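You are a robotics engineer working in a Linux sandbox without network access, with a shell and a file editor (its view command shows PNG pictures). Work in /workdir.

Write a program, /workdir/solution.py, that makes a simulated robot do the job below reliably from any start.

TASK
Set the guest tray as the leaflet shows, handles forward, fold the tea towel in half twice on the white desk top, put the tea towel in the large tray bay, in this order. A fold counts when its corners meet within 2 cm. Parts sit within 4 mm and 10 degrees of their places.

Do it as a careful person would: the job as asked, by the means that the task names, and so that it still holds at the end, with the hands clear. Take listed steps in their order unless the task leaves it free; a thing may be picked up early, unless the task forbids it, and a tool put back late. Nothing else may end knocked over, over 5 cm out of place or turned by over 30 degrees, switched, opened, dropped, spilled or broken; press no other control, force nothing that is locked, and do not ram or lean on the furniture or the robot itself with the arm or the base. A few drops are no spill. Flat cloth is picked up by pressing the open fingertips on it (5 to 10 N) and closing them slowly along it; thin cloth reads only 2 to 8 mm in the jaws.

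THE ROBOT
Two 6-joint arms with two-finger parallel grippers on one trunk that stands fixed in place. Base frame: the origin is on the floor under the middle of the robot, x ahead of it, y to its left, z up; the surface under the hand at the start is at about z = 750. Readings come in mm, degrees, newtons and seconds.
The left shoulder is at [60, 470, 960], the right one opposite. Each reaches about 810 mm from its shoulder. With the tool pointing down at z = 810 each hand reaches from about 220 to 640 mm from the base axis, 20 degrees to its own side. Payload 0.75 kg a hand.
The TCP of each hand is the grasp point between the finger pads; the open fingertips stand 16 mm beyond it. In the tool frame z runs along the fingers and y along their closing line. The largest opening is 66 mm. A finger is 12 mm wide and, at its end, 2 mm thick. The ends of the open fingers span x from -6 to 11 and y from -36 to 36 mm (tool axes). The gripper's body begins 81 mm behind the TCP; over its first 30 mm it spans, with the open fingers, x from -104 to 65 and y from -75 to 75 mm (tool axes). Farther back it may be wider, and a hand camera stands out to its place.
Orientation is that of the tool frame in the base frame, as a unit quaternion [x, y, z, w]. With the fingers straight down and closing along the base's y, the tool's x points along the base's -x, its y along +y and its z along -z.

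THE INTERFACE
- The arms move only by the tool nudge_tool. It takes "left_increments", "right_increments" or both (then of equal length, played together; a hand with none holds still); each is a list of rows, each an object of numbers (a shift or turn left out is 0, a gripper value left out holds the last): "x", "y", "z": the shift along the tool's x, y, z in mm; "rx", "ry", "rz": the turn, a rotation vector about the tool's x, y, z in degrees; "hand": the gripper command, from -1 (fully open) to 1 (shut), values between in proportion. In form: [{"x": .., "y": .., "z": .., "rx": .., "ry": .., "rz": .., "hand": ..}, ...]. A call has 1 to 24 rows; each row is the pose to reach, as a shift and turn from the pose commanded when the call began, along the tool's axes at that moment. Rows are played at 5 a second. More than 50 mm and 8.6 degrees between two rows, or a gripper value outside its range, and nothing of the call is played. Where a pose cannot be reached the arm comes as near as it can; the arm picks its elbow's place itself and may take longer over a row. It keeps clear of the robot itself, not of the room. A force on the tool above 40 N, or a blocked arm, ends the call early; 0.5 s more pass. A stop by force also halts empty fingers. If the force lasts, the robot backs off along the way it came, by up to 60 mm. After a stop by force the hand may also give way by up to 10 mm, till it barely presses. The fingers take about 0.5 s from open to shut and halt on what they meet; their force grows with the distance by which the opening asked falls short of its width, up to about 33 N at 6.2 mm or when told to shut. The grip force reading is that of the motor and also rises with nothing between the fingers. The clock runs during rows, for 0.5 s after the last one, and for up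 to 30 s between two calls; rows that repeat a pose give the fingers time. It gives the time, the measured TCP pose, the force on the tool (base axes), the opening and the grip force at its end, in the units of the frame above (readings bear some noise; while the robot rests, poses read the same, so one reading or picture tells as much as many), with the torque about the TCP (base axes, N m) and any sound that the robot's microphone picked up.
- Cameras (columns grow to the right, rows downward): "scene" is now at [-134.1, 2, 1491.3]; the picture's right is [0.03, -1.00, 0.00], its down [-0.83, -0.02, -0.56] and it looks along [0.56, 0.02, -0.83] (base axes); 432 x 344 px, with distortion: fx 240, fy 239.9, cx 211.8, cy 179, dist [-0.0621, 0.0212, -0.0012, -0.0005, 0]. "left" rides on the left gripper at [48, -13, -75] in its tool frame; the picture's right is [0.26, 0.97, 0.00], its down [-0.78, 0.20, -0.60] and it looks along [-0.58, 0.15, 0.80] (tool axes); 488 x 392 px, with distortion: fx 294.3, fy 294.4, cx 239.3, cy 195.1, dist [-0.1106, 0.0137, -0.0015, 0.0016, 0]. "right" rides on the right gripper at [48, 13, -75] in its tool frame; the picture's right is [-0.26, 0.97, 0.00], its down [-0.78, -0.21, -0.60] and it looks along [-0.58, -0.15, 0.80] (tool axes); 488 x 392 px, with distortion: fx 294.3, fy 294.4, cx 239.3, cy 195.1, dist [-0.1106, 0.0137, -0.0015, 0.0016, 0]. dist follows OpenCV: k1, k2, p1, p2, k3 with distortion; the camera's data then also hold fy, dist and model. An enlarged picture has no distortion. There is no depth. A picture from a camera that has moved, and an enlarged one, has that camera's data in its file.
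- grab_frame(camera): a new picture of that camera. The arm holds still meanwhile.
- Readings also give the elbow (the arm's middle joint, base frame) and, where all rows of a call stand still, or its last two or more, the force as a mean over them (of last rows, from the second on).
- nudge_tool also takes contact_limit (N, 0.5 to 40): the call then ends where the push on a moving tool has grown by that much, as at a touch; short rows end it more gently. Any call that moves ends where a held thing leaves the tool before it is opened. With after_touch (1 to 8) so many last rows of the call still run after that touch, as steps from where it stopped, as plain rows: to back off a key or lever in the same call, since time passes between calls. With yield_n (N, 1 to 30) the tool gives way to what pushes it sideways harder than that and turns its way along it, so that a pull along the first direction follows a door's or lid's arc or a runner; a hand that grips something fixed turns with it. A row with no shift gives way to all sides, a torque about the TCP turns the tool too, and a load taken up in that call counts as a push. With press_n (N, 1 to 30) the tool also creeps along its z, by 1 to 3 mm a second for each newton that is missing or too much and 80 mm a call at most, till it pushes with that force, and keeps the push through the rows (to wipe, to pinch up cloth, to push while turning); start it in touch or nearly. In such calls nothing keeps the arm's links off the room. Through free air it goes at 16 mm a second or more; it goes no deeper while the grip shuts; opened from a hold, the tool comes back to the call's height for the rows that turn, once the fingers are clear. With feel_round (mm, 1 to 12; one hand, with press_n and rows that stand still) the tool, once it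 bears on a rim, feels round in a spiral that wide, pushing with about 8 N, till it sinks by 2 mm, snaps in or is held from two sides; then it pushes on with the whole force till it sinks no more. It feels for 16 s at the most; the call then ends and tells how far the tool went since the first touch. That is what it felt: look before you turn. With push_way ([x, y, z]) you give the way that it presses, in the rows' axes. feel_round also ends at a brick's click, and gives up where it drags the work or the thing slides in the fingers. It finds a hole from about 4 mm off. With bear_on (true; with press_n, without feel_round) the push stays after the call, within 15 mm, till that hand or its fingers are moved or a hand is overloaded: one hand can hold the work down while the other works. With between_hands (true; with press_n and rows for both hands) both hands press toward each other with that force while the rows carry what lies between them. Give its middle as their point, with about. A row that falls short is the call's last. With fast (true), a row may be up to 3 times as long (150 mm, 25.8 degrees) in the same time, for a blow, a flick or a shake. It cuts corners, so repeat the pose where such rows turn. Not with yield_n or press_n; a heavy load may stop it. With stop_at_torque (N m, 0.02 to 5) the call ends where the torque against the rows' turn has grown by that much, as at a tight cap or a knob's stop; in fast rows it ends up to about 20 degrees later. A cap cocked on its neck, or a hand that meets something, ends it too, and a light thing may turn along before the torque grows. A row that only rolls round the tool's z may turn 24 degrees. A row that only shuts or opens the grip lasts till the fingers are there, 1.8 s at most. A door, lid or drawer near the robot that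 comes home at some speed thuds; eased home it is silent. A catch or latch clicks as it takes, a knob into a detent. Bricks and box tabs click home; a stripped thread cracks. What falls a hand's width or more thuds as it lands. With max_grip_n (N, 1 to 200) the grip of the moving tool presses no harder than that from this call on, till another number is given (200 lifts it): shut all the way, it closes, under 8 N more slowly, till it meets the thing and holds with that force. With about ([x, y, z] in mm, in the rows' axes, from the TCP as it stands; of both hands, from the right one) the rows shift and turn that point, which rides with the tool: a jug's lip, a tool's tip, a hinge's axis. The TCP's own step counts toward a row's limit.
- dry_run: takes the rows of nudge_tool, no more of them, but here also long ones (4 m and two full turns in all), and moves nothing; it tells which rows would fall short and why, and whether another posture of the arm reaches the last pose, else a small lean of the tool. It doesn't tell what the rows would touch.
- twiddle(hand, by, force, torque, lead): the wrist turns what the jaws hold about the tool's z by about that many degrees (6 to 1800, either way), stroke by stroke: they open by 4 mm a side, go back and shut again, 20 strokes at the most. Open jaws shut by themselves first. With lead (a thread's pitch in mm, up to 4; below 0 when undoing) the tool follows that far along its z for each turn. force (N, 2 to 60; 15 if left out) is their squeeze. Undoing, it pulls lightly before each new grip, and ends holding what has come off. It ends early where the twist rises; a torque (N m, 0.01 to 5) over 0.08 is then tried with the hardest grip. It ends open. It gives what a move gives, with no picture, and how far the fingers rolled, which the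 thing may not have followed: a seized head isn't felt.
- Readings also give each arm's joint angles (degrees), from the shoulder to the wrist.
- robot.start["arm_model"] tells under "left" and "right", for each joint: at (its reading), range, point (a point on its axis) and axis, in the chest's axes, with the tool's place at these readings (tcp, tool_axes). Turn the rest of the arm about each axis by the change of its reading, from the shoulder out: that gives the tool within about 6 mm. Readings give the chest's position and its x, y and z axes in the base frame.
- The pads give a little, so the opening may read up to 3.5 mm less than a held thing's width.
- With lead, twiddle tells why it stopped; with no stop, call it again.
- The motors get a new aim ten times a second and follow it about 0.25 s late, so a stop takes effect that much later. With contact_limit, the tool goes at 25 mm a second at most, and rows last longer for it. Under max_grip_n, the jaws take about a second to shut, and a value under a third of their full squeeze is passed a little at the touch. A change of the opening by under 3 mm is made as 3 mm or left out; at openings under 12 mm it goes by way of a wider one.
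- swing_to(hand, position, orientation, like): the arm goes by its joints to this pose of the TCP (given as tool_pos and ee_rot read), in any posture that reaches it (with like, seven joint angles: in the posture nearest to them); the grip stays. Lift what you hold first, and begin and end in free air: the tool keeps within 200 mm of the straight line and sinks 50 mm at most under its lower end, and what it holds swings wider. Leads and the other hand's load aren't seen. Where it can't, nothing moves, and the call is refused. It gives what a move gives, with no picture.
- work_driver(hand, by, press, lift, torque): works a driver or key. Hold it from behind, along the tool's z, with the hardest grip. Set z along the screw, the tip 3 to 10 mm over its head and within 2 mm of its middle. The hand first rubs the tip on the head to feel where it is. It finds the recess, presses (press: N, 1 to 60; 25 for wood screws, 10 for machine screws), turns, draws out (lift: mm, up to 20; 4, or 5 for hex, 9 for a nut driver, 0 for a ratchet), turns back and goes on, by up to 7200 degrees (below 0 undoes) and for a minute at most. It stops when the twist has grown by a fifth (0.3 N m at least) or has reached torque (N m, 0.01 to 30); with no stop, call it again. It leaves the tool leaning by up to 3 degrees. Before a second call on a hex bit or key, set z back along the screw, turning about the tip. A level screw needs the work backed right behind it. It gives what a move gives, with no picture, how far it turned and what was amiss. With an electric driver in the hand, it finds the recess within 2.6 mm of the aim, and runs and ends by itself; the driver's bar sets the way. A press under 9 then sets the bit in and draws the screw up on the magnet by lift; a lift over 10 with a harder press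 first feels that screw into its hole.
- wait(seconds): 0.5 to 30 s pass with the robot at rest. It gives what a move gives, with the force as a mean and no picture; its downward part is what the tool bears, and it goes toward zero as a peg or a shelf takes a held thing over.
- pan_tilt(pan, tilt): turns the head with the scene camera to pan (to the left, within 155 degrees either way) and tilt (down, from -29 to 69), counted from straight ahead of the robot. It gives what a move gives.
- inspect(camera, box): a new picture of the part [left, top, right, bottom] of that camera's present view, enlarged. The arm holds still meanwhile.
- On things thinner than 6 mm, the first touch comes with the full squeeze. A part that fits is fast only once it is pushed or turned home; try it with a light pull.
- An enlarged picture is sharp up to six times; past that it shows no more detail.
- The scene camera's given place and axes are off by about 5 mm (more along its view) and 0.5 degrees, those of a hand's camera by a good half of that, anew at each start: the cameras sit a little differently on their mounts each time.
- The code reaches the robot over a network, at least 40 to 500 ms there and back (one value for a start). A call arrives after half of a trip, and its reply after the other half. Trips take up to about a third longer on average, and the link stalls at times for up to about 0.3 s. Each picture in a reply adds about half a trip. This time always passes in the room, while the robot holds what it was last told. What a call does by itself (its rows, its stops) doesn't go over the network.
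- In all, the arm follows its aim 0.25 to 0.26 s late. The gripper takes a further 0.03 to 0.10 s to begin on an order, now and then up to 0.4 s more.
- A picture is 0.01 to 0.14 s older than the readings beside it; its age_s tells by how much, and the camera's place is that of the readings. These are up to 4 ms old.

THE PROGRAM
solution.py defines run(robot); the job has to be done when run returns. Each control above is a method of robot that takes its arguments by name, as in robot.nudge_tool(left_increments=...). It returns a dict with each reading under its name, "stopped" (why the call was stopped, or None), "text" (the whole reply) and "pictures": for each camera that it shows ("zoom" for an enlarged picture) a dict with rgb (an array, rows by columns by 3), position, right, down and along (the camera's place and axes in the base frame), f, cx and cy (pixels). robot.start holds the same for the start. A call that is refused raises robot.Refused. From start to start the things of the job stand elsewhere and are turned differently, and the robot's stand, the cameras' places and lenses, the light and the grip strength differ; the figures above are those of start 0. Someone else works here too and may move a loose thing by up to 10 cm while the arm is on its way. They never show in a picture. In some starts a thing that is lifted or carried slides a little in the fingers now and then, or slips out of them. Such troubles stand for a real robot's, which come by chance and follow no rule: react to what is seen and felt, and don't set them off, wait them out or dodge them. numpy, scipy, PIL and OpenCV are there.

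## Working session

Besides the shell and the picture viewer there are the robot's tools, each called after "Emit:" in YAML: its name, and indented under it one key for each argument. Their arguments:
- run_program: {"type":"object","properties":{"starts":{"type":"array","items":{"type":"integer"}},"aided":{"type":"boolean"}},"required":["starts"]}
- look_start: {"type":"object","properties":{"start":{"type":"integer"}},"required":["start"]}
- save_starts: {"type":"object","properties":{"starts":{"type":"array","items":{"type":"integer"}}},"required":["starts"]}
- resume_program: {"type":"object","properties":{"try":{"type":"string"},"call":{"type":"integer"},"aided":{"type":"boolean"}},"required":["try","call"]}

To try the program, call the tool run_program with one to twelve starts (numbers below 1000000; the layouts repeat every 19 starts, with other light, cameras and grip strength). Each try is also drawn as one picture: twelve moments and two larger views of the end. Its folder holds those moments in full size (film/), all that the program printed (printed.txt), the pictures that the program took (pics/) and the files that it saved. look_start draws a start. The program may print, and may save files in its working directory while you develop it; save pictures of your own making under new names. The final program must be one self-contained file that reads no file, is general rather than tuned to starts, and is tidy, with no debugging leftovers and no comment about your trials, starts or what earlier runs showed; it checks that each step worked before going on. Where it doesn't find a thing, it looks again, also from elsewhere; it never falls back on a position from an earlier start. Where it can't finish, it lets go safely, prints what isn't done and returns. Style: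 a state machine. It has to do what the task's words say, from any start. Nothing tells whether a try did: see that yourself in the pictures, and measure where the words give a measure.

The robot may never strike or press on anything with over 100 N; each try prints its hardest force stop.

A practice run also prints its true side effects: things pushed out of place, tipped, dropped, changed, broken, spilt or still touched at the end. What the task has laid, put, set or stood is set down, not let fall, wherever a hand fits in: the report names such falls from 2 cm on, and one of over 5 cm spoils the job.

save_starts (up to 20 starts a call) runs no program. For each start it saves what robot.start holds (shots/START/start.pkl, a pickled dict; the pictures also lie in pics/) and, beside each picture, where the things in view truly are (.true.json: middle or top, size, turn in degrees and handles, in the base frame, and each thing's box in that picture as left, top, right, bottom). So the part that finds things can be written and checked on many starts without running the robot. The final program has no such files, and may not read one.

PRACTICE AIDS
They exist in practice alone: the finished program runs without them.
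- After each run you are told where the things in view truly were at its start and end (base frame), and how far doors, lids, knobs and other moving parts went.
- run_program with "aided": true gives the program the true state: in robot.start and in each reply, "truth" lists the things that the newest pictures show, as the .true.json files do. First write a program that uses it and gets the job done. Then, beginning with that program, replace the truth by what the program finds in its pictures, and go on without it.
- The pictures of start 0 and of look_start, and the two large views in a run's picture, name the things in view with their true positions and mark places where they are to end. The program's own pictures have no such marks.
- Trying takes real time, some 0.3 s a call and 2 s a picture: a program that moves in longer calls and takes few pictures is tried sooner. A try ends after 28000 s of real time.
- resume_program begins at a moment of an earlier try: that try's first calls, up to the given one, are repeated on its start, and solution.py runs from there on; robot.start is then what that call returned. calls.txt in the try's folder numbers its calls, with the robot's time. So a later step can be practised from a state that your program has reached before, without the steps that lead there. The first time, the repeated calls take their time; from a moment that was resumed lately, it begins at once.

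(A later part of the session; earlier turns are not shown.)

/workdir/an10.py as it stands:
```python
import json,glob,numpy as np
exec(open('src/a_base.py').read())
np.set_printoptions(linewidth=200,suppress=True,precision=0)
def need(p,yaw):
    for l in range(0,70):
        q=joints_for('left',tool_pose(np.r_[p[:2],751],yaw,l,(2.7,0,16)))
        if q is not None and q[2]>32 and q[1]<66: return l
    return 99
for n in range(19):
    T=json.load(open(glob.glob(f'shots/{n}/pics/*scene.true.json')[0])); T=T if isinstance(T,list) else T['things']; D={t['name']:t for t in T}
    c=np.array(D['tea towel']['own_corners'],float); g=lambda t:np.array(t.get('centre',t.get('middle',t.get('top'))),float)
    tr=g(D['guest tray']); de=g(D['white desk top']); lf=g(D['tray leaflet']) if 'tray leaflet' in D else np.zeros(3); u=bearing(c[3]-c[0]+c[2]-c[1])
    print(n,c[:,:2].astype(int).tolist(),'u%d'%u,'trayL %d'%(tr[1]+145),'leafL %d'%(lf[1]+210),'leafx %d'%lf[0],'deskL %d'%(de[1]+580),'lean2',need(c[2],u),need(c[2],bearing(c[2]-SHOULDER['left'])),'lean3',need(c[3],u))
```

View /workdir/v/a.png

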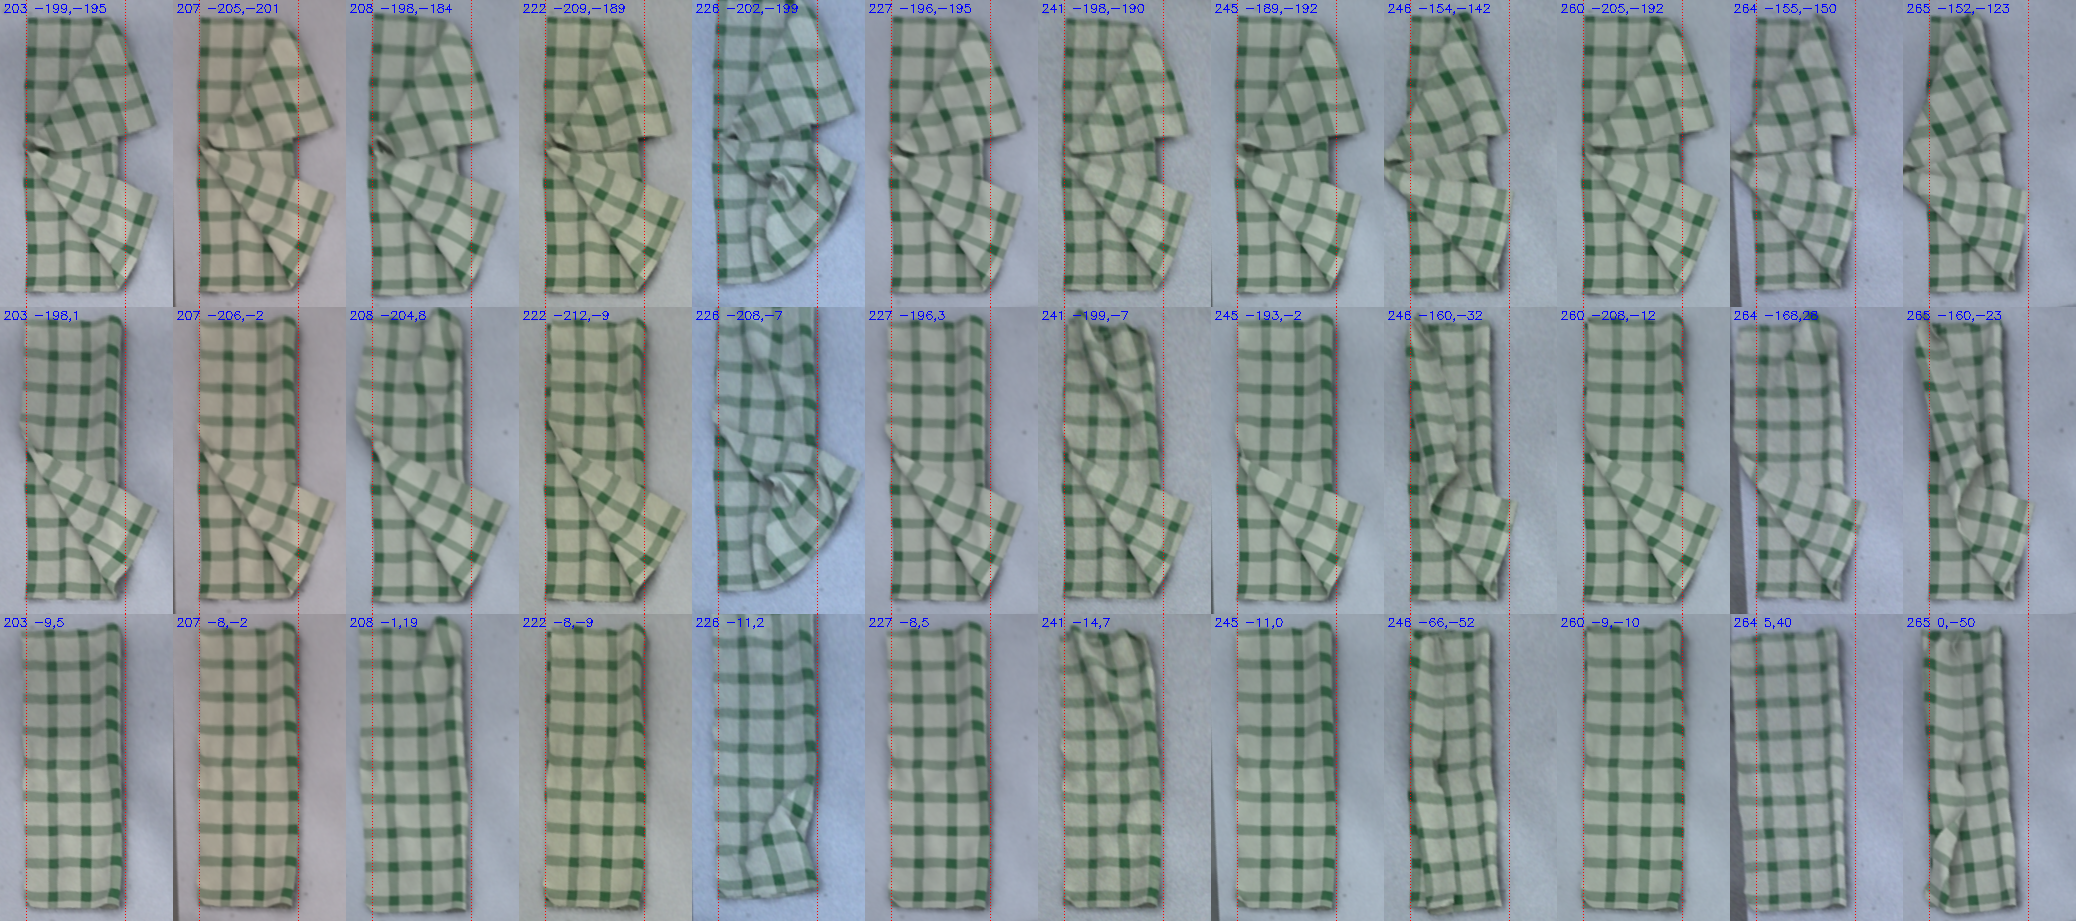

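View /workdir/v/b.png

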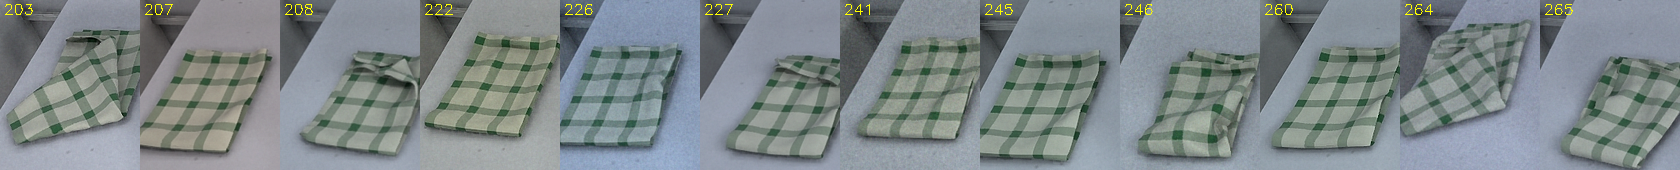

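```bash
cd /workdir && python3 an10.py; cat plan.py; cat cmp3.py; cat names.py
```

```text
0 [[232, 465], [337, 190], [725, 341], [615, 617]] u21 trayL 177 leafL 150 leafx 699 deskL 615 lean2 34 26 lean3 0
1 [[315, 513], [301, 219], [718, 202], [727, 500]] u-2 trayL 181 leafL 151 leafx 702 deskL 615 lean2 45 39 lean3 23
2 [[313, 558], [311, 263], [728, 264], [725, 561]] u0 trayL 171 leafL 210 leafx 0 deskL 615 lean2 37 34 lean3 24
3 [[327, 587], [270, 297], [680, 222], [732, 515]] u-10 trayL 161 leafL 173 leafx 704 deskL 614 lean2 23 23 lean3 26
4 [[328, 583], [271, 293], [681, 217], [733, 509]] u-10 trayL 163 leafL 152 leafx 703 deskL 615 lean2 24 24 lean3 26
5 [[265, 469], [300, 178], [714, 232], [672, 526]] u7 trayL 175 leafL 210 leafx 0 deskL 614 lean2 41 33 lean3 7
6 [[303, 545], [260, 253], [673, 196], [712, 491]] u-7 trayL 115 leafL 118 leafx 648 deskL 564 lean2 25 24 lean3 18
7 [[340, 605], [253, 323], [653, 204], [735, 490]] u-16 trayL 194 leafL 210 leafx 0 deskL 614 lean2 18 17 lean3 27
8 [[247, 527], [268, 233], [684, 267], [657, 563]] u4 trayL 127 leafL 109 leafx 651 deskL 564 lean2 21 19 lean3 4
9 [[221, 493], [256, 200], [670, 253], [629, 548]] u7 trayL 114 leafL 105 leafx 659 deskL 564 lean2 19 17 lean3 0
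10 [[303, 492], [320, 198], [736, 225], [714, 522]] u3 trayL 171 leafL 136 leafx 704 deskL 614 lean2 99 43 lean3 19
11 [[300, 528], [340, 236], [753, 298], [706, 591]] u8 trayL 177 leafL 176 leafx 702 deskL 615 lean2 52 41 lean3 20
12 [[290, 517], [364, 232], [767, 341], [686, 628]] u15 trayL 169 leafL 136 leafx 705 deskL 614 lean2 99 43 lean3 16
13 [[302, 592], [281, 298], [697, 271], [713, 568]] u-3 trayL 172 leafL 210 leafx 0 deskL 614 lean2 24 23 lean3 21
14 [[312, 589], [250, 301], [659, 218], [716, 510]] u-11 trayL 189 leafL 168 leafx 704 deskL 615 lean2 18 17 lean3 20
15 [[322, 473], [360, 180], [773, 237], [729, 531]] u7 trayL 163 leafL 210 leafx 0 deskL 614 lean2 99 99 lean3 24
16 [[224, 506], [286, 218], [692, 310], [625, 599]] u12 trayL 183 leafL 168 leafx 693 deskL 615 lean2 21 18 lean3 0
17 [[296, 602], [284, 307], [701, 294], [708, 591]] u-1 trayL 182 leafL 158 leafx 696 deskL 615 lean2 23 22 lean3 21
18 [[294, 572], [245, 281], [657, 217], [701, 511]] u-8 trayL 178 leafL 155 leafx 691 deskL 614 lean2 17 17 lean3 15
import os,pickle,glob,re,cv2,numpy as np,sys,ast
exec(open('src/a_base.py').read()); exec(open('src/b_vision.py').read())
# plan.py RUNS tag[#n],.. [starts]  : towel-frame plan views
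def views(d):
    LOG=pickle.load(open(d+'/log.pkl','rb')); out=[]; H=None
    for l in open(d+'/dbg.txt'):
        m=re.match(r'  towel (\w*) (\d+) (\[\[.*\]\]) ',l)
        if m: out.append((m[1],Picture('scene',LOG[int(m[2])][2]['pictures']['zoom']),np.array(ast.literal_eval(m[3]),float)))
    return out
def offset(pic,c):
    best=[]
    for i in range(4):
        a,b=unit(c[(i+1)%4]-c[i]),unit(c[i-1]-c[i]); s=np.arange(6,60,3.)[:,None]
        ins=np.vstack([c[i]+s*a+2.5*b,c[i]+s*b+2.5*a]); outs=np.vstack([c[i]+s*a-2.5*b,c[i]+s*b-2.5*a]); sh=np.c_[square_of_shifts(26,1),np.zeros(53*53)]
        f=np.log((pic.rgb[...,1]+3)/(pic.rgb[...,2]+3)); sc=np.tanh((sample(f,pic.pixels(ins+sh[:,None]))-sample(f,pic.pixels(outs+sh[:,None])))/.08).mean(1); best.append(sh[sc.argmax()])
    return np.array(best)
if __name__=='__main__':
  cols=[]
  for run in sys.argv[1].split(','):
   for d in sorted(glob.glob(f'runs/{run}_*'),key=lambda s:int(s.split('start')[1])):
    if sys.argv[3:] and d.split('start')[1] not in sys.argv[3:]: continue
    V=views(d); off=offset(*V[0][1:]); p=[]
    for tag in sys.argv[2].split(','):
        name,_,n=tag.partition('#'); hit=[v for v in V if v[0]==name]
        if len(hit)<=int(n or 0): p.append(np.zeros((307,173,3),np.uint8)); continue
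        _,pic,c=hit[int(n or 0)]; a,b=c[0]+off[0],c[3]+off[3]; u=unit((b-a)*[1,1,0]); v=np.cross(UP,u); o=(a+b)/2
        s,t=np.meshgrid(np.arange(230,-230,-1.5),np.arange(40,-219.5,-1.5),indexing='ij'); pts=o+s[...,None]*u+t[...,None]*v; pts[...,2]=754
        im=sample(pic.rgb,pic.pixels(pts)); im=np.clip(im*150/np.median(im),0,255).astype(np.uint8)[:,:,::-1].copy()
        for y in (0,-148.5): im[::3,int((40-y)/1.5)]=(0,0,255)
        cv2.putText(im,'%s %d,%d'%(d.split('start')[1],(c[1]-c[0])@v,(c[2]-c[3])@v),(3,12),0,0.4,(255,0,0),1); p.append(im)
    cols.append(np.vstack(p))
  cv2.imwrite(os.environ.get('OUT','v/a.png'),np.hstack(cols))
import sys,re,glob,numpy as np,ast
for run in sys.argv[1:]:
  for d in sorted(glob.glob(f'runs/{run}_*'),key=lambda s:int(s.split('start')[1])):
    out=[d.split('start')[1]]; prev=None
    for l in open(d+'/dbg.txt'):
        if l.startswith('VARIANT'): out.append(l[8:].strip()+' |')
        if 'closed' in l: out.append('o%.1f'%float(l.split()[-1]))
        if 'left the tool' in l or 'stopped' in l: out.append('STOP')
        m=re.match(r'  towel (\w*) (\d+) (\[\[.*\]\]) (\S+) (\S+)',l)
        if m:
            c=np.array(ast.literal_eval(m[3]),float); u=c[3]-c[0]; u[2]=0; u/=np.linalg.norm(u)+1e-9
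            if m[1] in('SECOND','BAY'): u=np.array([1,0,0.]) if c[:,1].mean()>480 else np.array([0,1,0.])
            v=np.array([-u[1],u[0],0]); f=lambda w:'(%d,%d,%d)'%(round(w@u),round(w@v),w[2])
            if m[1] in('MID','FLAP'): out.append('N'+f(c[1]-c[0])+'F'+f(c[2]-c[3])+'d%d/%d'%(np.linalg.norm(c[0]-prev[0]),np.linalg.norm(c[3]-prev[3])))
            if m[1] in('MID','FLAP','begin'): prev=c
            if m[1] in('SECOND','BAY'): out.append(m[1][:3]+' 10'+f(c[1]-c[0])+' 23'+f(c[2]-c[3])+' 30'+f(c[3]-c[0])+' max %d'%max(np.linalg.norm(a-b) for a in c for b in c))
    print(*out)
import dis,builtins,sys,types
code=compile(open('solution.py').read(),'s','exec'); known=set(dir(builtins))|{i.argval for i in dis.get_instructions(code) if i.opname in('STORE_NAME','STORE_GLOBAL')}
def walk(c):
    for i in dis.get_instructions(c):
        if i.opname=='LOAD_GLOBAL' and i.argval not in known: print('UNDEFINED',i.argval,'in',c.co_name)
    for k in c.co_consts:
        if isinstance(k,types.CodeType): walk(k)
walk(code)
```

```bash
cd /workdir && ls shots/0 shots/0/pics; python3 -c "
import json
t=json.load(open('shots/11/pics/000_scene.true.json'))
t=t if isinstance(t,list) else t.get('things',t)
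for x in t: print(x)
" | cut -c1-420; ls runs/022_start203; cat runs/022_start203/printed.txt | tail -20 | cut -c1-300
```

```text
shots/0:
pics
start.pkl

shots/0/pics:
000_left.json
000_left.png
000_left.true.json
000_right.json
000_right.png
000_right.true.json
000_scene.json
000_scene.png
000_scene.true.json
{'name': 'guest tray', 'centre': [399.0, 32.0, 760.0], 'size': [290.0, 320.0, 20.0], 'yaw': -87.0, 'tilt': 0, 'foot_top_z': [750.0, 770.0], 'box': [175, 165, 247, 225]}
{'name': 'red cup holder', 'centre': [445.0, -179.0, 776.0], 'size': [59.0, 80.0, 40.0], 'yaw': 180.0, 'tilt': 0, 'foot_top_z': [756.0, 796.0], 'box': [249, 176, 267, 190]}
{'name': 'small white cup', 'centre': [317.0, -272.0, 786.0], 'size': [57.0, 57.0, 60.0], 'yaw': -57.0, 'tilt': 0, 'foot_top_z': [756.0, 816.0], 'box': [276, 197, 293, 214]}
{'name': 'yellow cup holder', 'centre': [281.0, -178.0, 776.0], 'size': [59.0, 80.0, 40.0], 'yaw': 180.0, 'tilt': 0, 'foot_top_z': [756.0, 796.0], 'box': [252, 207, 272, 223]}
{'name': 'small white cup', 'centre': [349.0, -384.0, 780.0], 'size': [57.0, 57.0, 60.0], 'yaw': 157.0, 'tilt': 0, 'foot_top_z': [750.0, 810.0], 'box': [300, 193, 317, 210]}
{'name': 'green cup holder', 'centre': [523.0, -247.0, 776.0], 'size': [59.0, 80.0, 40.0], 'yaw': 7.0, 'tilt': 0, 'foot_top_z': [756.0, 796.0], 'box': [262, 164, 278, 178]}
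{'name': 'small white cup', 'centre': [444.0, -284.0, 786.0], 'size': [57.0, 57.0, 60.0], 'yaw': -90.0, 'tilt': 0, 'foot_top_z': [756.0, 816.0], 'box': [274, 174, 289, 190]}
{'name': 'blue cup holder', 'centre': [363.0, -179.0, 776.0], 'size': [59.0, 80.0, 40.0], 'yaw': 180.0, 'tilt': 0, 'foot_top_z': [756.0, 796.0], 'box': [250, 190, 270, 206]}
{'name': 'small white cup', 'centre': [526.0, -342.0, 783.0], 'size': [57.0, 57.0, 60.0], 'yaw': 169.0, 'tilt': 11, 'foot_top_z': [748.0, 819.0], 'box': [283, 162, 298, 177]}
{'name': 'tea towel', 'centre': [525.0, 413.0, 751.0], 'corners': [[753.0, 298.0, 754.0], [706.0, 591.0, 752.0], [300.0, 528.0, 752.0], [340.0, 236.0, 751.0]], 'top_z': 762.0, 'own_corners': [[300.0, 528.0, 752.0], [340.0, 236.0, 751.0], [753.0, 298.0, 754.0], [706.0, 591.0, 752.0]], 'lies_open': 0.99, 'box': [97, 142, 168, 208]}
{'name': 'white desk top', 'top': [507.0, 35.0, 750.0], 'size': [1160.0, 540.0], 'yaw': -90.0}
{'name': 'large tray bay', 'top': [345.0, 29.0, 755.0], 'size': [280.0, 200.0], 'yaw': -87.0}
{'name': 'cup board', 'centre': [401.0, -234.0, 753.0], 'size': [180.0, 320.0, 6.0], 'yaw': -90.0, 'tilt': 0, 'foot_top_z': [750.0, 756.0], 'box': [247, 168, 297, 228]}
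{'name': 'tray leaflet', 'centre': [702.0, -34.0, 883.0], 'size': [420.0, 193.0, 265.0], 'yaw': -88.0, 'tilt': 0, 'foot_top_z': [750.0, 1015.0], 'box': [183, 99, 272, 162]}
calls.txt
dbg.txt
film
film.png
log.pkl
pics
printed.txt
solution.py
real 530 cpu 5
```

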